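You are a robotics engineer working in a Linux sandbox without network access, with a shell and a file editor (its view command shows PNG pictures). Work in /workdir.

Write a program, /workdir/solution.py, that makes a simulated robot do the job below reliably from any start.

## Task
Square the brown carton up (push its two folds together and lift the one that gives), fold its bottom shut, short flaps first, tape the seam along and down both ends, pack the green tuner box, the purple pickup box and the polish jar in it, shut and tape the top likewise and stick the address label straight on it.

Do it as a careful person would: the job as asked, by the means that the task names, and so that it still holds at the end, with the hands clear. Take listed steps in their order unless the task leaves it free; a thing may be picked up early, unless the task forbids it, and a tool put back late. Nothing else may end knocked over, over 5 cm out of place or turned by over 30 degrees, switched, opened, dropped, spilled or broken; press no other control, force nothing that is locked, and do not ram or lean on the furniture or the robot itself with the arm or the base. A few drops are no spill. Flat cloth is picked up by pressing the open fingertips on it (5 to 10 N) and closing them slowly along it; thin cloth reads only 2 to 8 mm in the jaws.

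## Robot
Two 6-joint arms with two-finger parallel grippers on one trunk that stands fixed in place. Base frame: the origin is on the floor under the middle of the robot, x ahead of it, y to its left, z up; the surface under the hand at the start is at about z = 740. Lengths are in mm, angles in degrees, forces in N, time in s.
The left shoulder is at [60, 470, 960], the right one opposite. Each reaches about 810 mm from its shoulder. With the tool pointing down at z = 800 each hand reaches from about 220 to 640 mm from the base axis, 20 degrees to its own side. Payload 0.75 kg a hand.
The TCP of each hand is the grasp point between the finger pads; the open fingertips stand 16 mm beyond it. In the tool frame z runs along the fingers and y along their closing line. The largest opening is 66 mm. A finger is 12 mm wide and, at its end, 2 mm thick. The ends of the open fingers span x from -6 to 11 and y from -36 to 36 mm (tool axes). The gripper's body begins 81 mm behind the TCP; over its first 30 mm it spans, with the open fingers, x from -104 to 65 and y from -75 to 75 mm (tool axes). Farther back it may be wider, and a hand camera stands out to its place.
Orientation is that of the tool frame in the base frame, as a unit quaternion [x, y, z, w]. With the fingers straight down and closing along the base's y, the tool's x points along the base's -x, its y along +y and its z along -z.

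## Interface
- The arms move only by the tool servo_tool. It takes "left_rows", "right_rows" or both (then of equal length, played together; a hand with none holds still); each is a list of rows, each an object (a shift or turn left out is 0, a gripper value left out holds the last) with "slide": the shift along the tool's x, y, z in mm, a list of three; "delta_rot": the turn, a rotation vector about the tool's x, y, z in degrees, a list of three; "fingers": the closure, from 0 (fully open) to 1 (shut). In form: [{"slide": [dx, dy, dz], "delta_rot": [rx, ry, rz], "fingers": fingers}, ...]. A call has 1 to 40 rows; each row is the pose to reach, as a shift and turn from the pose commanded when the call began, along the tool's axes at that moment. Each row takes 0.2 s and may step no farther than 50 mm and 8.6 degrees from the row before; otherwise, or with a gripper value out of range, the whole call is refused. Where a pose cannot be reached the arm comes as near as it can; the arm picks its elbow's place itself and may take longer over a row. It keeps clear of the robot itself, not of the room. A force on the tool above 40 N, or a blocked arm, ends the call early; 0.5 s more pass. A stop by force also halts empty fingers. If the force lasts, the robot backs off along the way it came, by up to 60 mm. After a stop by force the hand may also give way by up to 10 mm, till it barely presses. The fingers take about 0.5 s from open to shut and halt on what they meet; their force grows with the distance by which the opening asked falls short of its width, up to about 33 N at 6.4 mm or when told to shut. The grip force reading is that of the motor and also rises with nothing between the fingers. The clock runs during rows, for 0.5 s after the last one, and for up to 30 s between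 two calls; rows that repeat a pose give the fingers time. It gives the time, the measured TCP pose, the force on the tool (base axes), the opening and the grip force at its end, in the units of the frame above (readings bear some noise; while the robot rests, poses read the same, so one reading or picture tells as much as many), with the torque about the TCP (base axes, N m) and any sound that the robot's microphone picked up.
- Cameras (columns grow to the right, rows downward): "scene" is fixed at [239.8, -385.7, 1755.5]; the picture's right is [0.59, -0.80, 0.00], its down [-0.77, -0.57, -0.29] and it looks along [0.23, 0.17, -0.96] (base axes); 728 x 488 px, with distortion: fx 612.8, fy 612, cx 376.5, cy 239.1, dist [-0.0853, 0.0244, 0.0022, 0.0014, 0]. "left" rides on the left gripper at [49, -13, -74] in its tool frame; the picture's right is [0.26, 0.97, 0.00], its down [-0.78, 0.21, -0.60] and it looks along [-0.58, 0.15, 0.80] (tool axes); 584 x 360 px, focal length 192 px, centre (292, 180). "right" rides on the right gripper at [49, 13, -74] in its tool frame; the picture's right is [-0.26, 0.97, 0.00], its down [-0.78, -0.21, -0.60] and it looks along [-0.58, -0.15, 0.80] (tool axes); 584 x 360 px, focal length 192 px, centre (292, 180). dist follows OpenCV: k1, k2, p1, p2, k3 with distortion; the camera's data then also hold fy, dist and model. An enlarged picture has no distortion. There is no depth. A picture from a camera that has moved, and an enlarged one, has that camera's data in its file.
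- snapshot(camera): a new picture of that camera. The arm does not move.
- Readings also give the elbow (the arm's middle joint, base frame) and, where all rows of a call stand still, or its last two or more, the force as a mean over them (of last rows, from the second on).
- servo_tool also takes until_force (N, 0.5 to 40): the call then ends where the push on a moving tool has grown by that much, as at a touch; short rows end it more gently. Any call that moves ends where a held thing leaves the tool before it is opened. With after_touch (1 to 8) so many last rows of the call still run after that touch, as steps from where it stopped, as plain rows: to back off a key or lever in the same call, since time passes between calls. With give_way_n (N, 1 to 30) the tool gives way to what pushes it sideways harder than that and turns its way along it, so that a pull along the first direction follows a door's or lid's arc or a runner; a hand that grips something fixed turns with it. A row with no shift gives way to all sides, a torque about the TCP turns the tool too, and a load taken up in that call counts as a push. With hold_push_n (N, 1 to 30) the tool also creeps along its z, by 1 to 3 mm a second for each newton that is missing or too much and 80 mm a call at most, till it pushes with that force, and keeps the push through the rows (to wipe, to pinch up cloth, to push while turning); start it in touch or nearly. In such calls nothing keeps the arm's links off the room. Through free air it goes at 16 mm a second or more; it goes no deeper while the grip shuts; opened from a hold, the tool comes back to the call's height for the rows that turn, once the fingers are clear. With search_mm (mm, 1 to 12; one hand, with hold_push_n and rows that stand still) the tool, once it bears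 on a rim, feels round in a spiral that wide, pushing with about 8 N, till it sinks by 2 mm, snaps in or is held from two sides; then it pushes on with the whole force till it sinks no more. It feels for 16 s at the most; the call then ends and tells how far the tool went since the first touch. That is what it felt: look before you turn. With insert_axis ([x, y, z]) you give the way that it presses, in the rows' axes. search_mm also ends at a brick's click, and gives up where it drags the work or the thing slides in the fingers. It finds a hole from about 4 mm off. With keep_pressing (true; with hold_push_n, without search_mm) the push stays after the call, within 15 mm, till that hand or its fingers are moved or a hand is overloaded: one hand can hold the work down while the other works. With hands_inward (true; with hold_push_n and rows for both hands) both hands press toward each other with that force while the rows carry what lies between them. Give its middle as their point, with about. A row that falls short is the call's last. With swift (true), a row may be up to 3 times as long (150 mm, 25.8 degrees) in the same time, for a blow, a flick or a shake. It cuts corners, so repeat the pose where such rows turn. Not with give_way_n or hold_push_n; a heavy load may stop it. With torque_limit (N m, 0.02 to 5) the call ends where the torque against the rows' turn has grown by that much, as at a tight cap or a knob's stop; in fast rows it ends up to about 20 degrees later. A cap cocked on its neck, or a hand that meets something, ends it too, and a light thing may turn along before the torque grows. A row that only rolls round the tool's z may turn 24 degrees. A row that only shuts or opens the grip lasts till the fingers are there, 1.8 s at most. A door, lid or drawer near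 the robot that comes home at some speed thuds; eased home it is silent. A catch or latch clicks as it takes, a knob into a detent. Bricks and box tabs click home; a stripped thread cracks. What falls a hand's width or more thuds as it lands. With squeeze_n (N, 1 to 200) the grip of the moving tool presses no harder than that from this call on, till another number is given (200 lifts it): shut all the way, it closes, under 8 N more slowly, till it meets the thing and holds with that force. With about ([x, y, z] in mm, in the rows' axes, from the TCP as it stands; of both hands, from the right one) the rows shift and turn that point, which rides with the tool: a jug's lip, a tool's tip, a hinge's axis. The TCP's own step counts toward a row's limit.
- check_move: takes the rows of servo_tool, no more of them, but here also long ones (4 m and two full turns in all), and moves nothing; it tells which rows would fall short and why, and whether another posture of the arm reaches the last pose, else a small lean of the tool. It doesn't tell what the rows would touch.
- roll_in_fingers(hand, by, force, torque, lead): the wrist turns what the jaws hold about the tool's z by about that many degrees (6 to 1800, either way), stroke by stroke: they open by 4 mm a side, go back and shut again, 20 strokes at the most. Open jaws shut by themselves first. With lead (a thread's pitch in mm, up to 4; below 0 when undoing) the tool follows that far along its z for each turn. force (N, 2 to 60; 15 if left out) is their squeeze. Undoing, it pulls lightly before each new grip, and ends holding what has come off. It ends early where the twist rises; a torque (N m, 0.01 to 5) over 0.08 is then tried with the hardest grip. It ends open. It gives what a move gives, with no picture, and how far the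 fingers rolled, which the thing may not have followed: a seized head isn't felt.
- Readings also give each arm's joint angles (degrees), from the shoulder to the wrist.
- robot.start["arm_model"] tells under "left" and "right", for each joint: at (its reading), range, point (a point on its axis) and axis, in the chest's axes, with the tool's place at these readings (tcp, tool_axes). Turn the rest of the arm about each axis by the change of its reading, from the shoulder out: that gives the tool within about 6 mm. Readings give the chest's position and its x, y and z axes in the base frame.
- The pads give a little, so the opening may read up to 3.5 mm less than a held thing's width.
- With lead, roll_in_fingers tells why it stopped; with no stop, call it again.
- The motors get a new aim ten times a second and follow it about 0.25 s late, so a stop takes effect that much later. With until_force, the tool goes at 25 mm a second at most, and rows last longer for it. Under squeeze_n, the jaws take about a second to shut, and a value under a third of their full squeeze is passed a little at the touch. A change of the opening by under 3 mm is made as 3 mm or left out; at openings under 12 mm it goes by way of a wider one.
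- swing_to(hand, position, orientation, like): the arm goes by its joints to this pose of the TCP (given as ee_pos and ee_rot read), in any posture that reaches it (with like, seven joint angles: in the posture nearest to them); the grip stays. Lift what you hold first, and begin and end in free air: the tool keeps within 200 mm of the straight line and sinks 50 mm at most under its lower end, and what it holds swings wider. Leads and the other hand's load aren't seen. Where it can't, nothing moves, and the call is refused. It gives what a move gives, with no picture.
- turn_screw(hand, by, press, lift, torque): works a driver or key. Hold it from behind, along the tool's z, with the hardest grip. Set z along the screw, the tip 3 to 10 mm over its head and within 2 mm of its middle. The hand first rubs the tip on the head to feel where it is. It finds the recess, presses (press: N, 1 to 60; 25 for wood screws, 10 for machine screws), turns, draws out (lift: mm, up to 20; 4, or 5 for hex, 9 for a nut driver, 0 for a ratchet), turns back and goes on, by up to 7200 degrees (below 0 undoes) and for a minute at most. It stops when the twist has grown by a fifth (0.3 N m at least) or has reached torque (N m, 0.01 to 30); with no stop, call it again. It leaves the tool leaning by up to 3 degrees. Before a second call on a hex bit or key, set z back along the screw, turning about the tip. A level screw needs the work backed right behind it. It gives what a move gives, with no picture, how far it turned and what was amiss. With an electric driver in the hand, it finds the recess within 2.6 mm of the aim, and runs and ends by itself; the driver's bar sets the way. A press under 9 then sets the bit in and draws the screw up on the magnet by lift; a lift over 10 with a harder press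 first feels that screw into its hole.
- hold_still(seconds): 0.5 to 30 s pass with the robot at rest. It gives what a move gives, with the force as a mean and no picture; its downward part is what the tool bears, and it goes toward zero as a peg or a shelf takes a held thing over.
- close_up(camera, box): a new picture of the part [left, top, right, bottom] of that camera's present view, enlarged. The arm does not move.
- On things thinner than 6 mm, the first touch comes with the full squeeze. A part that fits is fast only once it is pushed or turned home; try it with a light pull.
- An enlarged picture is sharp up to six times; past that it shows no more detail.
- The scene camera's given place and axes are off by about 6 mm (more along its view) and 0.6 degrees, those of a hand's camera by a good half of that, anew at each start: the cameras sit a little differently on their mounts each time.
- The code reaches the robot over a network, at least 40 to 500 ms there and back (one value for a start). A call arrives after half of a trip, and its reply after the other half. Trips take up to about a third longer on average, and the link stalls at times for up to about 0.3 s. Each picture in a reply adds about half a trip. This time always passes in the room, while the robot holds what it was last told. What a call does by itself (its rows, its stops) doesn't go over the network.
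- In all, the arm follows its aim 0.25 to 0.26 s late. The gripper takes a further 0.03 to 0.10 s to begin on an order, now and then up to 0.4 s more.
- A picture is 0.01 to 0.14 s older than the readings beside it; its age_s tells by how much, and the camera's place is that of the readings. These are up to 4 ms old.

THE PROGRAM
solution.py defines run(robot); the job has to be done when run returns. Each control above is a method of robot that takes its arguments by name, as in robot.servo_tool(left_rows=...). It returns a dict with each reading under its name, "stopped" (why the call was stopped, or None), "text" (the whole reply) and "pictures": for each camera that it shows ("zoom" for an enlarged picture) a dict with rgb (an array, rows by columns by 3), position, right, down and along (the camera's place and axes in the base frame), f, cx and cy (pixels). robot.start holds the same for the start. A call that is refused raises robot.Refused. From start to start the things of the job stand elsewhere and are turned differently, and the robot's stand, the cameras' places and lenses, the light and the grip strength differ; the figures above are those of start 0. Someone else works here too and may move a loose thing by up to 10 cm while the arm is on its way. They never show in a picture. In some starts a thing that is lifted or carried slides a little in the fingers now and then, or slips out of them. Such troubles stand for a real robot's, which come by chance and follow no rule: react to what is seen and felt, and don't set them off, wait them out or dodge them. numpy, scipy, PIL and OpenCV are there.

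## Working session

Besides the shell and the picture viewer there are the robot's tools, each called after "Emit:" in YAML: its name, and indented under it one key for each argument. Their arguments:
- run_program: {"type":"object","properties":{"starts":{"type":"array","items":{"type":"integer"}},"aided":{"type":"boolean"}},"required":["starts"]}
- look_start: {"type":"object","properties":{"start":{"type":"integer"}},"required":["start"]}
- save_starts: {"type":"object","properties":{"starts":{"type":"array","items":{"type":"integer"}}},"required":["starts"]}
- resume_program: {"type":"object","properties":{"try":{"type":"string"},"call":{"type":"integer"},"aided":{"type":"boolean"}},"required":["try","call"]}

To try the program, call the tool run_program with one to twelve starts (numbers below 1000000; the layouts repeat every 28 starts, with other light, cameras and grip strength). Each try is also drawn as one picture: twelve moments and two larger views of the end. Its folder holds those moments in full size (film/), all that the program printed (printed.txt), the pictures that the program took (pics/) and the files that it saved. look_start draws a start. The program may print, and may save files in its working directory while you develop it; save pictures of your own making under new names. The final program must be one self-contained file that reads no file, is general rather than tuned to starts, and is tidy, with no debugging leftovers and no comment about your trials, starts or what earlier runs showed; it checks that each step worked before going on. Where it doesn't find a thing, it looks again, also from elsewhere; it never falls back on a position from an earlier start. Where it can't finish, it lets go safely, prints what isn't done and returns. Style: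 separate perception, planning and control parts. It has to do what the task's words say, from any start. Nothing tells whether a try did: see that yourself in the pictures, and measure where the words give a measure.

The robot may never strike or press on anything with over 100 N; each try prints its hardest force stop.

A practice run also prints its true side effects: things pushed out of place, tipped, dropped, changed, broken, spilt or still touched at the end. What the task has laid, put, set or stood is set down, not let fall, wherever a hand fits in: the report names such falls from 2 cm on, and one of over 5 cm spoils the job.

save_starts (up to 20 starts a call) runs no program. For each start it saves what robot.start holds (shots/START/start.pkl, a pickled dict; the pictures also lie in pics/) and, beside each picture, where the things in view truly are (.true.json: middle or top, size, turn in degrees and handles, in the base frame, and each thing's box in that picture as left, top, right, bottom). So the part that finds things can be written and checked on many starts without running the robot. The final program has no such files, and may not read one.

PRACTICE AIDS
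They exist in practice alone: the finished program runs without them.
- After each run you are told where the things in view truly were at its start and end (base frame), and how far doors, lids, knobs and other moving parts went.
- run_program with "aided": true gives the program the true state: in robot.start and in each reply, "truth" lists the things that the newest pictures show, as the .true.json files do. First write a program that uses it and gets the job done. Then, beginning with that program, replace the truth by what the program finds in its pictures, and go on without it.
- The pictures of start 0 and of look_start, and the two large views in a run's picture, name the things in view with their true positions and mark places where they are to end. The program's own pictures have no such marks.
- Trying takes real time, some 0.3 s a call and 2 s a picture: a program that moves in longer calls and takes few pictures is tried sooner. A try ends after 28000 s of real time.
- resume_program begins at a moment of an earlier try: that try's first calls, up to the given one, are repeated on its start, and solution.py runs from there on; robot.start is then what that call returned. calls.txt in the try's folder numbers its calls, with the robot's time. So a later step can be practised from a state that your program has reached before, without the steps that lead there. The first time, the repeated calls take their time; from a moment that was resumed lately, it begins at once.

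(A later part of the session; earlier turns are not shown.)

View /workdir/tmp/m.jpg

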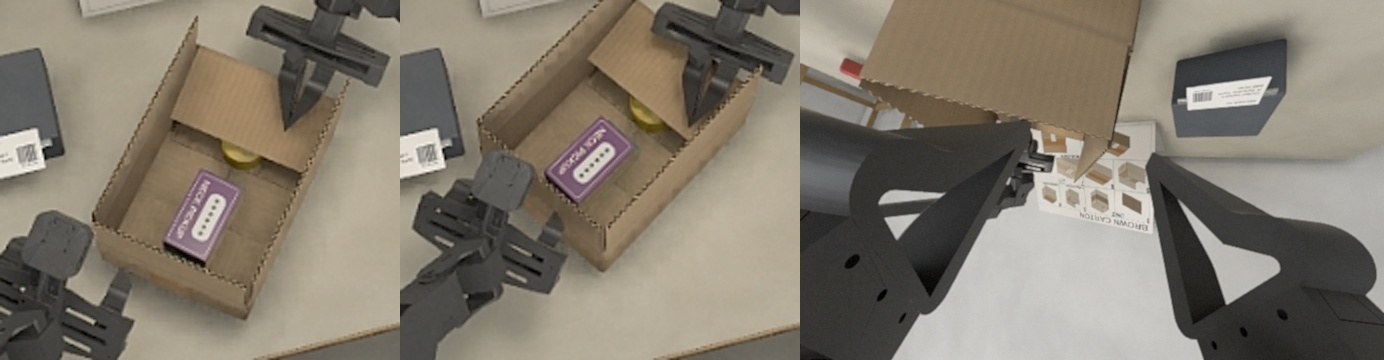

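```bash
cd /workdir; wc -l dev/*.py; cat dev/job.py
```

```text
   350 dev/base.py
   253 dev/base_old.py
    26 dev/bird.py
    27 dev/camerr.py
   136 dev/dbg.py
     6 dev/dry_more.py
    18 dev/e1.py
     6 dev/e2.py
    11 dev/e3.py
    12 dev/e4.py
    35 dev/e5.py
    18 dev/e6.py
    23 dev/e7.py
    16 dev/e8.py
     6 dev/ed.py
   217 dev/eye.py
   183 dev/find.py
    48 dev/fitcam.py
    27 dev/fitcam2.py
    32 dev/fitj.py
    30 dev/fitj2.py
    85 dev/geo.py
    20 dev/gun0.py
    23 dev/gungeo.py
   672 dev/job.py
    16 dev/lay.py
    19 dev/mont.py
    12 dev/mv.py
   511 dev/plan.py
    10 dev/plat.py
   185 dev/shape.py
   104 dev/sq.py
    49 dev/t1.py
    30 dev/t2.py
    26 dev/t3.py
    13 dev/t4.py
    21 dev/t5.py
    20 dev/t6.py
    13 dev/t7.py
    22 dev/t8.py
    31 dev/t9.py
    13 dev/viewcal.py
     5 dev/x.py
     7 dev/x2.py
  3387 total
OVERVIEWS = {'left': [((440, 150), -30, 65, 480), ((430, -230), -75, 48, 600), ((430, -230), -50, 45, 520, -50),
                      ((430, -230), -100, 42, 570, 40), ((430, -230), -75, 45, 520, 150), ((430, -120), -50, 65, 480, -110)],
             'right': [((430, -230), 20, 60, 520), ((430, -230), 75, 45, 520), ((430, -230), -15, 48, 480, -20),
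                       ((430, -230), 40, 75, 470, -60), ((430, -230), 50, 52, 470, 140), ((440, -560), -10, 65, 480)]}
REGIONS = {'flat carton': ((430, -140), (200, 220)), 'tape gun': ((480, -570), (220, 260)), 'label feeder': ((570, 110), (220, 230)),
           'leaflet': ((690, -170), (150, 220))}
TRIES = 5
STORE = ((10, -82), (10, 0), (10, 82))


class Job:
    """The steps of the job, and what is known between them."""

    def __init__(self, robot):
        self.rig = Rig(robot)
        self.sight = Sight(self.rig)
        self.things = dict(things_of_the_job(), carton=Carton())
        self.fixed = [Block(pose((600, 0, 780)), (900, 2400, 100)), Block(pose((760, -150, 880)), (400, 700, 280))]
        self.held = dict.fromkeys(HANDS)
        self.busy, self.on_gun = [], GUN_GRASP

    @property
    def carton(self):
        return self.things['carton']

    def blocks(self, *without):
        return self.fixed + [b for name, t in self.things.items() if t.values is not None and name not in without for b in t.blocks]

    def travel(self, hand, T, fingers=None, then=(), without=()):
        """Takes a hand round the obstacles to a pose from which it can go on through the poses in then."""
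        rig, other = self.rig, HANDS[hand == 'left']
        path = [T] + route(T, then, 60, 15)
        flip = int(min(ease(hand, path, 1), 12) > min(ease(hand, path, 0), 12) + 2)
        qs = postures(hand, T)
        if not qs or margin(qs[flip]) < 0:
            raise Trouble('the %s hand cannot reach' % hand)
        blocks = self.blocks(*without) + arm_blocks(other, rig.arm[other].q)
        rig.drive({hand: way_round(hand, rig.arm[hand].want, qs[flip], blocks, held=self.held[hand])},
                  None if fingers is None else {hand: fingers}, push={hand: np.zeros(3)})
        if not rig.reply['stopped'] and not (rig.arm[hand].in_step and np.linalg.norm(rig.arm[hand].lag) < 14):
            rig.swing(hand, qs[flip])

    def holds(self, hand, width):
        return max(width - 6, 0.8) < self.rig.arm[hand].width < width + 4

    def rest(self, hand):
        self.travel(hand, pose((290, 430 * SIDE[hand], 1010), level(0, 90)))

    def look_at(self, hand, point, distance=330.0, turn=0.0):
        """A picture of a point, from as steeply above as the arm can."""
        blocks = self.blocks()
        options = [(looking(hand, point, bearing(hand, point) + turn + t, down, d), abs(down - 62) / 60 + abs(t) / 90 + (d - distance) / 400)
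                   for t in (0, -20, 20) for down in (75, 62, 50, 40) for d in distance + vec(0, 70, 150, 250)]
        T, _ = best(options, lambda o: o[1] + strain(hand, o[:1]) + shortfall(clearance(o[:1], blocks), 40, 30), 'look')
        self.travel(hand, T)
        return self.sight.view(hand)

    def look_for(self, hand, thing, middle, reach):
        """Looks for a thing from several sides."""
        views = []
        for turn, distance in ((0, 380), (35, 420), (-35, 420), (0, 520)):
            views += [self.look_at(hand, (*middle, thing.z), distance, turn)]
            if locate(views[-1:], thing, middle, reach) or locate(views + [self.sight.view('scene')], thing, middle, reach):
                return
        raise Trouble('the %s is not to be seen' % thing.name)

    def survey(self):
        """Finds the things, and with them how far the arms' readings are off."""
        views, carton = [], self.things['flat carton']
        for i in range(len(OVERVIEWS['left'])):
            for hand in HANDS:
                point, *way = OVERVIEWS[hand][i]
                self.travel(hand, looking(hand, (*point, TABLE), *way), fingers=float(i not in (0, 5)))
            views += [self.sight.view(camera) for camera in HANDS + ('scene',) * (i in (0, 5))]
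        open_views = views[:2] + views[-3:-1]
        carton.values, _ = search(views, carton, *REGIONS[carton.name])
        if self.sight.calibrate([carton], views, open_views, (40, 30, 24, 16, 10, 6, 4)) < 0.6:
            raise Trouble('the flat carton is not to be seen')
        regions = {name: REGIONS.get(name, ((410, 130), (220, 260))) for name in ('tape gun', 'label feeder', *ITEMS)}
        found = [self.things[name] for name, region in regions.items() if locate(views, self.things[name], *region)]
        self.sight.calibrate([carton] + found, views, open_views, (6, 4, 3, 3))
        for name, region in regions.items():
            if self.things[name].values is None:
                self.look_for('right' if name == 'tape gun' else 'left', self.things[name], *region)
        locate_leaflet(views, self.things['leaflet'], *REGIONS['leaflet'])
        print('leaflet',self.things['leaflet'].values)
        self.fixed = []
        self.things['carton'], carton.values = lying(carton.frame, 2.0), None

    def pick(self, hand, thing, options):
        """Takes up a thing that is to be packed, by one of the options, which begin with a grasp and its cost; gives that option."""
        rig = self.rig
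        for _ in range(6):
            blocks = self.blocks(thing.name)
            before = thing.frame
            option = best(options, lambda g: pick_cost(hand, before @ g[0], blocks) + g[1], 'reach the ' + thing.name, 8)
            grasp = option[0]
            self.travel(hand, above(before @ grasp), 0, [before @ grasp])
            if not locate([self.sight.view(hand)], thing, thing.values[:2], 25):
                self.look_for(hand, thing, thing.values[:2], 150)
                continue
            if len(thing.turns) > 1:
                thing.values[2] = heading(before[:, 0]) + wrapped(thing.values[2] - heading(before[:, 0]), 180)
            if gap(before, thing.frame)[0] > 20 or gap(before, thing.frame)[1] > 15:
                continue
            T = thing.frame @ grasp
            rig.move(hand, above(T, 45), mm=20)
            rig.move(hand, T, mm=12)
            if not rig.reply['stopped'] and rig.arm[hand].lag[2] > -8:
                rig.grip(hand, 1)
                self.held[hand] = apply(inv(grasp), item_points(thing.name))
                rig.move(hand, *way_up(hand, T, self.held[hand], blocks), mm=15)
                if self.holds(hand, ITEMS[thing.name][1]):
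                    return option
                rig.move(hand, T, mm=15)
                rig.grip(hand, 0)
                self.held[hand] = None
            rig.move(hand, above(T))
        raise Trouble('the %s could not be taken up' % thing.name)

    def put(self, hand, T, closure=0.0):
        """Sets the held thing down from above and lets go."""
        rig, arm = self.rig, self.rig.arm[hand]
        rig.trim(hand)
        rig.move(hand, shifted(T, 12 * Z), mm=20)
        rig.move(hand, shifted(T, -2 * Z), mm=5)
        arm.load, arm.point, self.held[hand] = [], vec(0, 0, 16), None
        rig.grip(hand, closure)
        arm.bias[:] = 0

    def clear_table(self):
        """Sets the things that are to be packed on the robot's platform, where both hands reach them."""
        rig, waiting = self.rig, list(ITEMS)
        for spot in STORE:
            room = {name: min(pick_cost('left', self.things[name].frame @ g, self.blocks(name)) + cost for g, cost in grasps_of(name))
                    for name in waiting}
            thing = self.things[min(room, key=room.get)]
            grasp, _ = self.pick('left', thing, grasps_of(thing.name))
            upright = pose(grasp[:3, 3], jaws_level(grasp[:3, :3]))
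            turns = [t - heading(grasp[:3, 1]) for t in (90, 270)]
            turn = best(turns, lambda t: pick_cost('left', place(*spot, t, SHELF) @ upright, [POST]), 'reach the platform')
            T = place(*spot, turn, SHELF) @ upright
            self.travel('left', shifted(T, 60 * Z), then=[T], without=[thing.name])
            self.put('left', T)
            rig.move('left', shifted(T, 60 * Z))
            thing.values, thing.z = vec(*spot, turn), SHELF
            waiting.remove(thing.name)

    def watch(self, *hands):
        """Takes hands out of the way, to where they see the carton from their own side."""
        middle, blocks = self.carton.frame[:3, 3], self.blocks()
        for hand in hands:
            options = [(looking(hand, middle, -SIDE[hand] * azimuth, down, distance), abs(azimuth - 80) / 50 + abs(down - 42) / 30 + abs(distance - 500) / 200)
                       for azimuth in (65, 80, 95) for down in (32, 42, 52) for distance in (440, 500, 560)]
            T, _ = best(options, lambda o: o[1] + strain(hand, o[:1]) + shortfall(clearance(o[:1], blocks), 60, 30), 'watch the carton')
            self.travel(hand, T)

    def see_carton(self, flaps=3.0, others=()):
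        """Finds the carton anew, and tells whether it is where it was thought to be; others are what else it may be like."""
        before, free = self.carton, [h for h in HANDS if h not in self.busy]
        for attempt in range(3):
            if attempt == 1:
                self.watch(*free)
            views = [self.look_at(h, before.frame[:3, 3], 450) if attempt == 2 and h in free else self.sight.view(h) for h in HANDS]
            views += [self.sight.view('scene')]
            carton, agreement = fit_carton(views, before, flaps)
            if agreement < 0.7:
                guess = max((search_carton(views, c, 144, 35) for c in (before, *others)), key=lambda c: brown_area(views, c))
                carton, agreement = max([(carton, agreement), fit_carton(views, guess, flaps)], key=lambda pair: pair[1])
            if agreement > 0.55:
                self.things['carton'] = carton
                shift, turn = gap(carton.frame, before.frame)
                return attempt == 0 and shift < 20 and turn < 10
        raise Trouble('the carton is not to be seen')

    def slide_flat(self):
        """Presses on the flat carton and slides it to where there is room; tells whether it was there already."""
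        rig, here = self.rig, self.carton.base
        F = plan_flat(here, self.blocks('carton'))
        print('plan flat',F[:2,3],'%.0f'%heading(F[:,0]))
        if F is here:
            return True
        grasps = [pose((0, -85, 26), level(a, 90)) for a in range(0, 360, 30)]
        grasp = best(grasps, lambda g: strain('right', [above(here @ g), here @ g, F @ g]), 'slide the carton')
        self.watch('left')
        self.travel('right', above(here @ grasp), 0, [here @ grasp])
        if self.see_carton():
            rig.move('right', shifted(here @ grasp, 10 * Z), mm=20)
            rig.touch('right', -Z, 24, 3)
            height = rig.goal('right')[2, 3] - (here @ grasp)[2, 3]
            rig.move('right', shifted(here @ grasp, height * Z), push=-3 * Z)
            rig.move('right', shifted(F @ grasp, height * Z), mm=8, deg=2)
            rig.move('right', shifted(F @ grasp, height * Z), push=-3 * Z + 2.5 * unit((F - here)[:3, 3] + 1e-6))
            rig.move('right', shifted(F @ grasp, 20 * Z), above(F @ grasp), push=0 * Z)
            self.carton.values[:3] = lying(F, 0).values[:3]
            self.watch('right')
            return self.see_carton()
        return False

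    def lift_fold(self, force):
        """Pushes the lying carton's folds together, lifts the right one, and bends the corners past square so that they stay."""
        rig, corner = self.rig, self.carton.values[3]
        corner = corner if corner > 7 else 2.0
        ways = squarings(self.carton.base, self.blocks('carton'))
        way, slide = best(ways, ways.get, 'square the carton', 12)
        print('plan',way,slide,'%.1f'%ways[way,slide])
        stop = stop_pose(self.carton.base, *way)
        self.travel('left', shifted(stop, 60 * Z), 1, [stop])
        self.travel('right', notch_pose(self.carton.base, corner, -24, 70), 0)
        if not self.see_carton():
            return
        F, rise = self.carton.base, 0.0
        rig.both(shifted(stop_pose(F, *way), 12 * Z), notch_pose(F, corner, -24, 6), mm=15)
        if not rig.touch('left', -Z, 30, 6):
            raise Trouble('the left hand does not find the table')
        if corner < 7:
            rig.touch('right', -Z, 30, 2.5, 2)
            rise = np.clip(rig.at('right')[2, 3] - notch_pose(F, corner)[2, 3] + 8, -6, 6)
        rig.move('right', notch_pose(F, corner, -24, rise))
        rig.move('right', notch_pose(F, corner, -8, rise), mm=6)
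        if rig.touch('right', F[:3, 1], 56, 4):
            F = F @ pose((0, (rig.at('right') - notch_pose(F, corner))[:3, 3] @ F[:3, 1], 0))
            print('   rise %.1f shift %.1f'%(rise,(F-self.carton.base)[:3,3]@F[:3,1]))

            def lift(*angles):
                return [notch_pose(F, a, np.interp(a, (4, 8, 11, 20, 90), (8, 17, 17, 8, 4)), rise + np.interp(a, (60, 90), (0, -3)))
                        for a in np.arange(*angles)]

            squeeze = np.outer(np.interp(np.arange(30), (0, 5, 12, 29), (0, force, force, 0)), F[:3, 1])
            rig.play({'right': lift(corner + 1, corner + 30.5, 1.0), 'left': [rig.goal('left')]}, push={'right': squeeze, 'left': -squeeze}); show('lifted'); truth()
            if rig.arm['right'].lag @ F[:3, 1] > 13.5 and corner < 7:
                rig.play({'right': lift(corner + 30, corner, -2.0)})
            elif not rig.play({'right': lift(min(corner + 32, 90), 91, 2.0)})['stopped']:
                show('90','right'); truth()
                self.bend_corners(F, slide, rise - 3)
        rig.move('right', shifted(rig.goal('right'), 70 * Z - 20 * F[:3, 1]), mm=15)
        rig.move('left', shifted(rig.goal('left'), 30 * Z + 10 * F[:3, 1]))

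    def bend_corners(self, F, slide, rise):
        """Goes on from the lifted fold, past square and back."""
        rig = self.rig
        rig.move('left', shifted(rig.at('left'), 3 * Z))
        if slide:
            rig.both(*(shifted(rig.goal(h), -slide * F[:3, 1]) for h in HANDS), mm=8)
            F = F @ pose((0, -slide, 0))
< truncated lines 292-461 >
...erp(row[0], (0, 56, 66, 91), (0, 3, 9, 13)) * -Z for row in rows]}, loose=True); show('flat',hand); truth()
        self.press_down(hand, self.rig.goal(hand), force, force + 3)

    def fold_front(self, grasp):
        """The left hand folds the front flap, and ends with a fingertip on either long flap."""
        self.take_flap('left', 'front', lambda: (grasp[:3], front_flap_path(self.carton, grasp)), FROM_THE_END)
        self.flatten('left', self.carton.hinge('front'), grasp, [(a, a, CARD) for a in range(0, 56, 6)] + FLATTENING + STRADDLING, 19)

    def close_flaps(self):
        """Folds the short flaps and then the long ones; the left hand stays on the seam."""
        rig, blocks = self.rig, self.blocks('carton')
        spot = plan_work(self.carton.z, blocks, self.carton.values[:2])
        there = standing(spot, self.carton.z)
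        back, pin = best(BACK_GRASPS, lambda g: back_flap_cost(there, g, blocks), 'fold the back flap', 12), plan_pin(there, blocks)
        hold, way = best(HOLDS, lambda g: front_flap_cost(there, g, blocks), 'fold the front flap', 12), plan_high_pinch(there, pin, blocks)
        pinning = pin_path(there, pin)
        print('plan',back,pin,way,hold)
        grasp = self.take_short('right', spot, arm_blocks('left', posture('left', back_flap_path(there, back)[0]))[2:])
        self.slide_standing(spot, grasp); truth('slid')
        self.pull_square(there, back)
        self.fold_right(grasp)
        self.travel('right', shifted(pinning[0], 25 * Z), 1, pinning)
        rig.move('right', *pinning[:2], mm=15, push=0 * Z)
        self.press_down('right', pinning[2], 11, 20)
        self.carton.values[6] = 100
        self.leave_flap('left')
        self.busy += HANDS
        self.fold_left(back)
        self.fold_back(back, pinning, way)
        self.carton.values[4:] = 90, 0, 90, 90
        self.fold_front(hold)
        self.carton.values[4:] = 90
        rig.move('right', shifted(rig.goal('right'), 70 * Z), push=0 * Z, mm=20); show('hold','left')
        self.busy.remove('right')

    def take_gun(self):
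        rig, gun = self.rig, self.things['tape gun']
        for _ in range(TRIES):
            before = gun.frame
            T = plan_gun(before, GUN_GRASP)
            self.travel('right', shifted(T, 110 * Z), 0.2, [T])
            if not locate([self.sight.view('right')], gun, gun.values[:2], 30):
                self.look_for('right', gun, gun.values[:2], 160)
            if gap(before, gun.frame)[0] > 20 or gap(before, gun.frame)[1] > 10:
                continue
            T = gun.frame @ inv(before) @ T
            rig.move('right', shifted(T, 50 * Z), mm=15)
            rig.move('right', T, mm=10)
            rig.grip('right', 1)
            arm, self.on_gun = rig.arm['right'], GUN_GRASP
            arm.load, arm.point = [(3, apply(inv(GUN_GRASP), (-15, -8, 0)), 3 * Z)], apply(inv(GUN_GRASP), ROLLER)
            self.held['right'] = apply(inv(GUN_GRASP), GUN)
            rig.move('right', shifted(T, 110 * Z), mm=10); show('gun','right'); print('   gun err',err(gun)); truth(); print('   ',TRUTH.get('red tape gun'))
            if self.holds('right', 22):
                return
            self.put('right', T)
        raise Trouble('the tape gun could not be taken up')

    def return_gun(self):
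        T = plan_gun(self.things['tape gun'].frame, self.on_gun)
        self.travel('right', shifted(T, 90 * Z), then=[T], without=['tape gun'])
        self.put('right', T, 0.2)
        self.rig.move('right', shifted(T, 100 * Z), mm=12)

    def see_gun(self, U):
        """Shows the gun to the scene camera beside the carton's right end, to learn how it lies in the fingers."""
        rig = self.rig
        for row in GUN_SHOWN:
            rig.move('right', gun_pose(U, *row, self.on_gun), mm=15)
            view = self.sight.view('scene'); keep('gun',[view,self.sight.view('left')],rig.at('right'),self.on_gun,self.carton.values,self.carton.z,TRUTH.get('red tape gun'))
            view.hide(self.carton.solids, 3)
            grasp, agreement = fit_gun([view], rig.at('right'), self.on_gun)
            if agreement > 0.45:
                self.on_gun = grasp
                return
        raise Trouble('the tape gun is not to be seen in the hand')

    def heard(self, sound):
        return bool(re.search(r'heard:.*\b' + sound, self.rig.reply['text']))

    def roll(self, U, rows, step=6.0):
        """Takes the roller from the first of some rows through the others."""
        rows = np.array(rows, float)
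        counts = np.ceil(np.max(np.abs(np.diff(rows, axis=0)) / (step, step, 4, 3, 3), axis=1)).astype(int).clip(1)
        rows = np.vstack([np.linspace(a, b, n + 1)[1:] for a, b, n in zip(rows, rows[1:], counts)])
        self.rig.play({'right': gun_path(U, rows, self.on_gun)}, push={'right': [U[:3, :3] @ vec(r[3], 0, r[4]) for r in rows]}, loose=True)
        show_gun(U)

    def roller(self, U):
        return apply(inv(U) @ self.rig.at('right') @ inv(self.on_gun), ROLLER)

    def feel_wall(self, U, row):
        """Presses the roller on an end wall; gives the seam's frame, set right by where that wall is met."""
        for _ in range(TRIES):
            off = self.roller(U)[0] - row[0]
            if abs(off) < 3:
                break
            U = shifted(U, off * U[:3, 0])
            self.roll(U, [row, row])
        return U

    def start_tape(self, U):
        """Presses the tape's end on the right end wall and rolls up that wall; gives the seam's frame as it was felt."""
        rig = self.rig
        for _ in range(TRIES):
            rig.move('right', *gun_path(U, TAPE_START, self.on_gun), mm=15, push=0 * Z)
            rig.trim('right')
            self.roll(U, TAPE_START[-1:] + [(*TAPE_UP[0][:3], 0, 0), TAPE_UP[0]], 4)
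            U = self.feel_wall(U, TAPE_UP[0])
            self.roll(U, TAPE_UP, 4)
            if self.heard('rip'):
                return U
            rig.move('right', shifted(rig.goal('right'), -25 * U[:3, 0]), mm=10, push=0 * Z)
        raise Trouble('the tape would not catch')

    def end_tape(self, U):
        """Rolls on till the roller sinks over the left end's edge, goes down that wall and cuts the tape."""
        x, *rest = TAPE_ALONG[-1]
        top = self.roller(U)[2]
        while self.roller(U)[2] > top - 5:
            top, x = max(top, self.roller(U)[2]), x + 5
            if x > 185:
                raise Trouble('the roller does not find the end of the carton')
            self.roll(U, [(x, *rest)] * 2)
        U = shifted(U, (self.roller(U)[0] - TAPE_DOWN[0][0]) * U[:3, 0]); print('   edge',I((U-self.carton.seam)[:3,3]@U[:3,:3]))
        self.roll(U, [(TAPE_DOWN[0][0], *rest)] + TAPE_DOWN[:3], 4)
        U = self.feel_wall(U, TAPE_DOWN[2]); print('   wall',I((U-self.carton.seam)[:3,3]@U[:3,:3]))
        self.roll(U, TAPE_DOWN[2:], 4); zoom(apply(U,(130,0,0)),130)
        for rows in zip(TAPE_DOWN[-1:] + TAPE_CUT, TAPE_CUT):
            self.roll(U, rows)
            if self.heard('snap'):
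                break

    def tape(self):
        """Tapes the seam, which the left hand holds shut, from the right end wall to the left one."""
        rig = self.rig
        self.watch('right')
        self.see_carton()
        U = self.carton.seam
        point, way = plan_steadying(self.carton, self.blocks('carton'))
        print('plan',point,way)
        self.take_gun()
        path = gun_path(U, TAPE_START + TAPE_OVER + TAPE_ALONG)
        self.travel('right', gun_pose(U, *GUN_SHOWN[0]), then=path, without=['tape gun'])
        self.see_gun(U)
        U = self.start_tape(U); print('   felt',I((U-self.carton.seam)[:3,3]@U[:3,:3]))
        self.roll(U, TAPE_UP[-1:] + TAPE_OVER); truth()
        rig.move('left', shifted(rig.goal('left'), 20 * Z + 25 * U[:3, 0]), push=0 * Z, mm=15)
        rig.move('left', reaching(U, np.add(point, (20, -10, 25)), way), reaching(U, np.add(point, (0, 0, 6)), way), fingers=1)
        rig.move('left', reaching(U, np.add(point, (0, 0, -2)), way), mm=2, push=-12 * Z); show('steady','left')
        self.roll(U, TAPE_OVER[-1:] + TAPE_ALONG, 7); truth()
        self.end_tape(U)
        truth()
        rig.move('right', shifted(rig.goal('right'), 25 * U[:3, 0] + 10 * Z), push=0 * Z, mm=8)
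        rig.move('right', shifted(rig.goal('right'), 130 * Z + 30 * U[:3, 1]), mm=20)
        rig.arm['right'].bias[:] = 0
        self.busy.remove('left')
        rig.move('left', shifted(rig.goal('left'), 50 * Z), push=0 * Z)
        self.return_gun()
        self.watch(*HANDS); zoom(apply(U,(125,0,-20)),90,'left'); zoom(apply(U,(-125,0,-20)),90,'right'); zoom(U[:3,3],130); keep('tape',[self.sight.view(c) for c in HANDS+('scene',)],self.carton.values,self.carton.z)

    def turn_over(self):
        """Takes the carton between both hands, rolls it over and sets it down on its bottom."""
        rig = self.rig
        for _ in range(TRIES):
            spot, rows, grasps = plan_turning(self.carton, self.blocks('carton'))
            print('plan',spot,grasps)
            for hand in HANDS:
                path = carrying_path(rows, hand, *grasps[hand])
                self.travel(hand, path[0], 0, path[1:])
            if self.see_carton(1.0):
                break
        start = self.carton.frame @ pose(R=rot(X, 180)) @ BALANCE
        rows = [(blend(start, rows[0][0], min(1, i / 20)) @ inv(rows[0][0]) @ M, a, b) for i, (M, a, b) in enumerate(rows)]
        paths = {h: carrying_path(rows, h, *grasps[h])[1:-1] for h in HANDS}
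        inward = {h: [-SIDE[h] * M[:3, 0] for M, _, _ in rows] for h in HANDS}
        rig.both(*(shifted(paths[h][0], -16 * inward[h][0]) for h in HANDS), mm=15)
        rig.both(*(paths[h][0] for h in HANDS), mm=4)
        rig.play({h: paths[h][:1] * 4 for h in HANDS}, push={h: 11 * inward[h][0] for h in HANDS}); show('held'); truth()
        for a, b in ((1, 25), (25, 57), (57, 78), (78, 79), (79, 80), (80, 81)):
            rig.play({h: paths[h][a:b] for h in HANDS}, push={h: 11 * np.array(inward[h][a:b]) for h in HANDS}, loose=True); show('turning'); truth()
        rig.both(*(shifted(paths[h][-1], -12 * inward[h][-1]) for h in HANDS), mm=3, push=dict.fromkeys(HANDS, 0 * Z), loose=True)
        rig.both(*(shifted(paths[h][-1], -20 * inward[h][-1] + 45 * Z) for h in HANDS), mm=15)
        self.things['carton'] = standing(spot, Carton.TOP_UP)
        self.watch(*HANDS)
        self.see_carton()

    def pack(self):
        """Takes the things from the platform and sets them in the carton."""
        rig, inside = self.rig, []
        for name in PACKING:
            thing = self.things[name]
            self.watch('left')
            grasp, cost, turn = self.pick('right', thing, packings('right', self.carton, name, wall_blocks(self.carton) + inside))
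            print('plan pack',name[:5],I(grasp[:3,3]),I(100*grasp[:3,2]),'%.1f'%cost)
            thing.values = None
            for _ in range(TRIES):
                path = packing_path(packed_frame(self.carton, name, turn) @ grasp)
                self.travel('right', path[0], then=path)
                if self.see_carton():
                    break
            F = packed_frame(self.carton, name, turn)
            path = packing_path(F @ grasp)
            rig.trim('right')
            rig.move('right', *path[:-1], mm=15)
            self.put('right', path[-1]); show('put','right')
            rig.move('right', path[0], mm=20)
            inside.append(standing_block(F, ITEMS[name])); rig.robot.snapshot(camera='right'); print('   in', I(F[:3,3]), TRUTH.get(name,{}).get('centre'))

    def take_label(self):
        """Pinches the label where it stands out from the feeder and peels it off; gives the pinch and how to lay the label."""
        rig, feeder = self.rig, self.things['label feeder']
        for _ in range(TRIES):
            middle = apply(feeder.frame, ON_FEEDER[:3, 3])
            if not locate([self.look_at('left', middle, 240)], feeder, feeder.values[:2], 30):
                self.look_for('left', feeder, feeder.values[:2], 160)
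            pinch, slope, *laying = plan_label(feeder, self.carton, self.blocks('label feeder', 'carton'))
            print('plan label',pinch,slope,laying,err(feeder))
            path = peeling_path(feeder.frame @ ON_FEEDER, pinch, slope)
            self.travel('left', path[0], 0.55, path)
            rig.move('left', path[1], mm=15)
            rig.trim('left')
            rig.move('left', path[2], mm=6); zoom(middle,70); zoom(middle,70,'right')
            rig.grip('left', 1); show('pinched','left')
            rig.move('left', *path[3:5], mm=3, loose=True); show('peeled','left'); zoom(middle,70); zoom(middle,70,'right')
            rig.move('left', path[5], mm=10, loose=True); show('up','left'); print('   ',TRUTH.get('address label'))
            self.held['left'] = lattice((-55, 65), (0,), (16, 75))
            return pinch, *laying

    def dab(self, F, way, points):
        """The right hand's fingertips press on a label at points that are each given by x and the jaws' opening."""
        steps = [(x, opening, z, force) for x, opening in points for z, force in ((9, 0), (9, 0), (4, 0), (0, 3), (-1, 8), (-1, 8), (-1, 8), (9, 0))]
        self.rig.play({'right': [reaching(F, (x, 0, z), way) for x, _, z, _ in steps]}, {'right': [1 - s[1] / 66 for s in steps]},
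                      push={'right': [-s[3] * Z for s in steps]}, loose=True)

    def label(self):
        """Lays the label on the carton's top, across the seam's direction, and presses it on."""
        rig = self.rig
        self.watch('right')
        pinch, slope, shift = self.take_label()
        F = label_place(self.carton, shift)
        path = laying_path(F, pinch, slope)
        way = plan_dabbing(F, path[4])
        self.travel('left', path[0], then=path)
        self.travel('right', reaching(F, (50, 0, 110), way), 0)
        rig.move('left', path[1], mm=12)
        rig.trim('left'); rig.move('left', path[1]); zoom(F[:3,3],70); zoom(F[:3,3],70,'right'); print('   ',TRUTH.get('address label'))
        rig.move('left', *path[2:5], mm=2.5, loose=True); show('laid','left'); zoom(F[:3,3],70,'right')
        rig.move('right', reaching(F, (14, 0, 20), way), mm=15)
        self.dab(F, way, [(14, 58), (14, 30), (14, 0)])
        rig.move('right', reaching(F, (8, 0, 4), way), reaching(F, (8, 0, -1), way), mm=3, push=-8 * Z)
        rig.move('left', shifted(path[4], 5 * Z), fingers=0.82, loose=True)
        rig.move('left', path[5], mm=3, loose=True); show('left off'); zoom(F[:3,3],70)
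        rig.move('left', path[6], mm=15, loose=True)
        self.held['left'], rig.arm['left'].bias[:] = None, 0
        rig.move('right', reaching(F, (8, 0, 9), way), push=0 * Z)
        self.dab(F, way, [(0, 0), (0, 30), (0, 58), (-14, 58), (-14, 30), (-14, 0)])
        rig.move('right', reaching(F, (12, 0, 90), way), fingers=0, loose=True); zoom(F[:3,3],70); zoom(F[:3,3],70,'right'); print('   ',I(F[:3,3]),'%.0f'%heading(F[:,0]),TRUTH.get('address label'))
```

```bash
cd /workdir; sed -n 232,420p dev/job.py
```

```text
                rig.play({'right': lift(corner + 30, corner, -2.0)})
            elif not rig.play({'right': lift(min(corner + 32, 90), 91, 2.0)})['stopped']:
                show('90','right'); truth()
                self.bend_corners(F, slide, rise - 3)
        rig.move('right', shifted(rig.goal('right'), 70 * Z - 20 * F[:3, 1]), mm=15)
        rig.move('left', shifted(rig.goal('left'), 30 * Z + 10 * F[:3, 1]))

    def bend_corners(self, F, slide, rise):
        """Goes on from the lifted fold, past square and back."""
        rig = self.rig
        rig.move('left', shifted(rig.at('left'), 3 * Z))
        if slide:
            rig.both(*(shifted(rig.goal(h), -slide * F[:3, 1]) for h in HANDS), mm=8)
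            F = F @ pose((0, -slide, 0))
        rig.move('left', shifted(rig.goal('left'), 12 * F[:3, 1] + 20 * Z), mm=15)
        self.things['carton'] = lying(F, 90.0)
        self.watch('left'); truth('slid')
        rig.play({'right': [notch_pose(F, a, 4, rise) for a in np.linspace(90, OVERBENT, 16)]}); show('over','right'); truth()
        rig.play({'right': [notch_pose(F, a, 4, rise + 5) for a in np.linspace(OVERBENT, 84, 14)]})

    def square_up(self):
        for attempt in range(TRIES + 2):
            if self.carton.values[3] < 12 and not self.slide_flat():
                continue
            self.lift_fold(min(3 + 3 * attempt, 12))
            self.watch('right', 'left')
            self.see_carton(others=[lying(self.carton.base, a) for a in (2, 25, 50, 70, 90)])
            if self.carton.values[3] > 70:
                return
        raise Trouble('the carton would not open')

    def stand_up(self):
        """Takes the squared carton by a short flap and stands it up, its bottom on top."""
        rig = self.rig
        for _ in range(TRIES):
            hand, (spot, grasp) = 'right', plan_tipping(self.carton.base, self.blocks('carton'))
            W = place(*spot)
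            print('plan',spot,grasp)
            path = tipping_path(self.carton.base, W, grasp)
            self.travel(hand, shifted(path[0], 90 * Z), 0.3, path)
            if not self.see_carton():
                continue
            F, corner = self.carton.base, self.carton.values[3]
            lean = -(grasp[1] + 88.5) / np.tan(np.radians(corner)) * F[:3, 1]
            rig.move(hand, *(shifted(tipping_pose(F, W, 0, grasp, back), lean) for back in (42, 0)), mm=12)
            rig.grip(hand, 1)
            if self.holds(hand, CARD):
                rig.move(hand, tipping_pose(F, W, 0, grasp), mm=6)
                rig.play({hand: [tipping_pose(F, W, a, grasp) for a in np.arange(2.5, 91, 2.5)]}); show('up',hand)
                self.things['carton'] = Carton((*spot[:2], spot[2] + 6, 82, 0, 0, 0, 0), Carton.BOTTOM_UP)
            rig.grip(hand, 0.3)
            rig.move(hand, *(path[:1] if self.carton.z == Carton.LYING else path[-2:]), mm=12)
            self.watch(hand)
            self.see_carton(others=[lying(blend(F, W, k), 80) for k in (0, 1)])
            if self.carton.z == Carton.BOTTOM_UP:
                return
        raise Trouble('the carton could not be stood up')

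    def take_flap(self, hand, side, plan, start=FROM_ABOVE):
        """A hand comes from start and pinches an upright flap; plan gives the grasp and poses that are to follow. Gives the grasp."""
        rig = self.rig

        def on_it(away):
            H, angle = self.carton.hinge(side), self.carton.values[4 + SIDES.index(side)]
            return shifted(flap_pose(H, grasp, angle, angle), H[:3, :3] @ rot(X, -angle) @ (away * start))

        for _ in range(TRIES):
            grasp, then = plan()
            self.travel(hand, on_it(1), 0.3, then)
            if not self.see_carton():
                continue
            rig.move(hand, on_it(0.7), on_it(0), mm=12)
            rig.grip(hand, 1)
            if self.holds(hand, CARD):
                self.busy.append(hand)
                return grasp
            rig.grip(hand, 0.3)
            rig.move(hand, on_it(1))
        raise Trouble('the %s flap could not be taken' % side)

    def leave_flap(self, hand):
        self.rig.grip(hand, 0.3, push={hand: 0 * Z})
        self.rig.move(hand, shifted(self.rig.goal(hand), 75 * Z))
        self.busy.remove(hand)

    def take_short(self, side, spot=None, blocks=()):
        """The right hand takes a short flap, in such a way that it can fold it there or at the given spot; gives the grasp."""
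        def plan():
            there, H = standing(spot, self.carton.z) if spot else self.carton, self.carton.hinge(side)
            grasp = best(SHORT_GRASPS, lambda g: short_fold_cost(there, side, g, self.blocks('carton') + list(blocks))
                         + strain('right', [flap_pose(H, g, 0, 0, height=135)]), 'fold a short flap', 8)
            return grasp, [flap_pose(there.hinge(side), grasp, a, a) for a in (0, 48)]

        self.watch('left')
        return self.take_flap('right', side, plan)

    def slide_standing(self, spot, grasp):
        """Slides the carton by its right flap."""
        H = standing(spot, self.carton.z).hinge('right')
        self.rig.move('right', flap_pose(self.carton.hinge('right'), grasp, 0, 0), flap_pose(H, grasp, 0, 0), mm=6, deg=2)
        B = H @ inv(self.carton.hinge('right')) @ self.carton.base
        self.carton.values[:3] = *B[:2, 3], heading(B[:, 0])

    def pull_square(self, there, grasp):
        """The left hand takes the back flap and, against the right one, pulls the corners square."""
        path = back_flap_path(there, grasp)
        self.take_flap('left', 'back', lambda: (grasp, path))
        pull = 3 * there.frame[:3, 0] * (there.z == Carton.BOTTOM_UP)
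        self.rig.both(path[0], self.rig.goal('right'), mm=5, deg=2, push={'left': pull, 'right': -pull}, loose=True)
        self.things['carton'] = there; show('square'); truth()

    def move_to_work(self):
        for _ in range(TRIES):
            spot = plan_work(self.carton.z, self.blocks('carton'), self.carton.values[:2])
            shift, turn = gap(self.carton.base, place(*spot))
            if shift < 10 and turn < 4:
                return
            self.slide_standing(spot, self.take_short('right', spot))
            self.leave_flap('right')
            if self.see_carton():
                return

    def turn_flap(self, hand, H, grasp, rows, **options):
        """Takes a hand on a flap through rows of flap angle, hand's turn, opening and height; with no opening it pinches."""
        return self.rig.play({hand: [flap_pose(H, grasp, *row) for row in rows]},
                             {hand: [1.0 if row[2] <= CARD else 1 - row[2] / 66 for row in rows]}, loose=True, **options)

    def fold_right(self, grasp):
        """Bends the pinched right flap in, and pushes it on so far that it stays bent."""
        H = self.carton.hinge('right')
        self.turn_flap('right', H, grasp, [(a, a, CARD, 62) for a in np.linspace(0, 48, 9)] + fold_stages(48, SHORT_FOLD), push={'right': 0 * Z})
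        show('short','right'); truth()
        self.rig.move('right', *(shifted(flap_pose(H, grasp, 90, 0, 56, 58), z * Z) for z in (0, 115)), mm=20)
        self.busy.remove('right')
        self.carton.values[6] = 50

    def press_down(self, hand, T, force, most):
        """Takes a hand down to a pose against the flaps' spring, pushing as hard as it takes; gives that force."""
        rig, arm = self.rig, self.rig.arm[hand]
        rig.move(hand, T, mm=7, push=-force * Z, loose=True)
        for _ in range(TRIES):
            if abs(arm.lag[2]) < 4.5 or (arm.lag[2] < 0 and force >= most):
                break
            force = min(force - 2 * np.sign(arm.lag[2]), most)
            rig.move(hand, T, push=-force * Z, loose=True)
        show('press %.0f'%force,hand)
        return force

    def fold_left(self, grasp):
        """The left hand's inner finger bends the left flap in by its top, then pushes it down near its hinge."""
        rig = self.rig
        self.travel('left', shifted(left_push(self.carton.hinge('back'), grasp, -20, 62, 66), 50 * Z), 0, back_flap_path(self.carton, grasp)[1:])
        self.see_carton()
        H = self.carton.hinge('back')
        for radius, opening, angles in ((62, 66, np.arange(-20, 66, 5.0)), (39, 40, np.arange(15, 101, 5.0))):
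            rig.move('left', left_push(H, grasp, angles[0], 62, 66), mm=15, push=0 * Z)
            rig.move('left', left_push(H, grasp, angles[0], radius, opening), mm=10, fingers=1 - opening / 66)
            forces = [H[:3, :3] @ ry(-a) @ X * -crease_torque(a, WIDTH) / radius for a in angles]
            rig.play({'left': [left_push(H, grasp, a, radius, opening) for a in angles]}, push={'left': forces}); show('pushed','left'); truth()
        self.press_down('left', left_push(H, grasp, 100), 11, 19); truth('low')

    def fold_back(self, low, pin, high):
        """The left hand bends the back flap over the short ones; the right one takes it over from there and presses it flat."""
        rig, H = self.rig, self.carton.hinge('back')
        rig.play({'left': [lever_pose(H, low, turn) for turn in (0, 0, *np.linspace(0, LEVERED, 5))]}, {'left': 1 - 22 / 66}, loose=True); show('24','left'); truth()
        rig.play({'left': [low_pinch(H, low, a) for a in (LEVERED, LEVERED, *np.linspace(LEVERED, PINCH_FOLD, 7))]}, {'left': 1},
                 push={'left': -4 * Z}, loose=True); show('56','left'); truth()
        T = high_pinch(H, high, 50, 50)
        rig.move('right', pin[1], shifted(pin[1], 30 * Z - 45 * H[:3, 0]), mm=20, push=0 * Z); truth('unpinned')
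        rig.move('right', T @ pose((0, 0, -55)), fingers=0.35)
        rig.move('right', T, mm=12)
        rig.grip('right', 1); show('taken'); truth()
        rows = [(10, 0), (18, 0), (26, 0)] + [(26, back) for back in (5, 10, 17, 25, 35, 47, 60)]
        rig.play({'left': [low_pinch(H, low, PINCH_FOLD - 3, *row) for row in rows], 'right': [high_pinch(H, high, 54, 54)]},
                 {'left': [1 - row[0] / 66 for row in rows]}, push={'left': np.zeros((len(rows), 3)), 'right': -3 * Z}, loose=True); show('handed'); truth()
        for rows in (FLATTENING + TILTING, SHUTTING):
            self.flatten('right', H, high, rows, 13)
        rig.move('left', shifted(rig.goal('left'), 20 * H[:3, 0] + 60 * Z))
        self.busy.remove('left')

    def flatten(self, hand, H, grasp, rows, force):
        """Takes a hand on a long flap through rows of the flap's angle, the hand's turn and the opening, and presses."""
        self.rig.play({hand: [high_pinch(H, grasp, *row) for row in rows]}, {hand: [1 - row[2] / 66 * (row[2] > CARD) for row in rows]},
                      push={hand: [np.interp(row[0], (0, 56, 66, 91), (0, 3, 9, 13)) * -Z for row in rows]}, loose=True); show('flat',hand); truth()
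        self.press_down(hand, self.rig.goal(hand), force, force + 3)

    def fold_front(self, grasp):
        """The left hand folds the front flap, and ends with a fingertip on either long flap."""
        self.take_flap('left', 'front', lambda: (grasp[:3], front_flap_path(self.carton, grasp)), FROM_THE_END)
```

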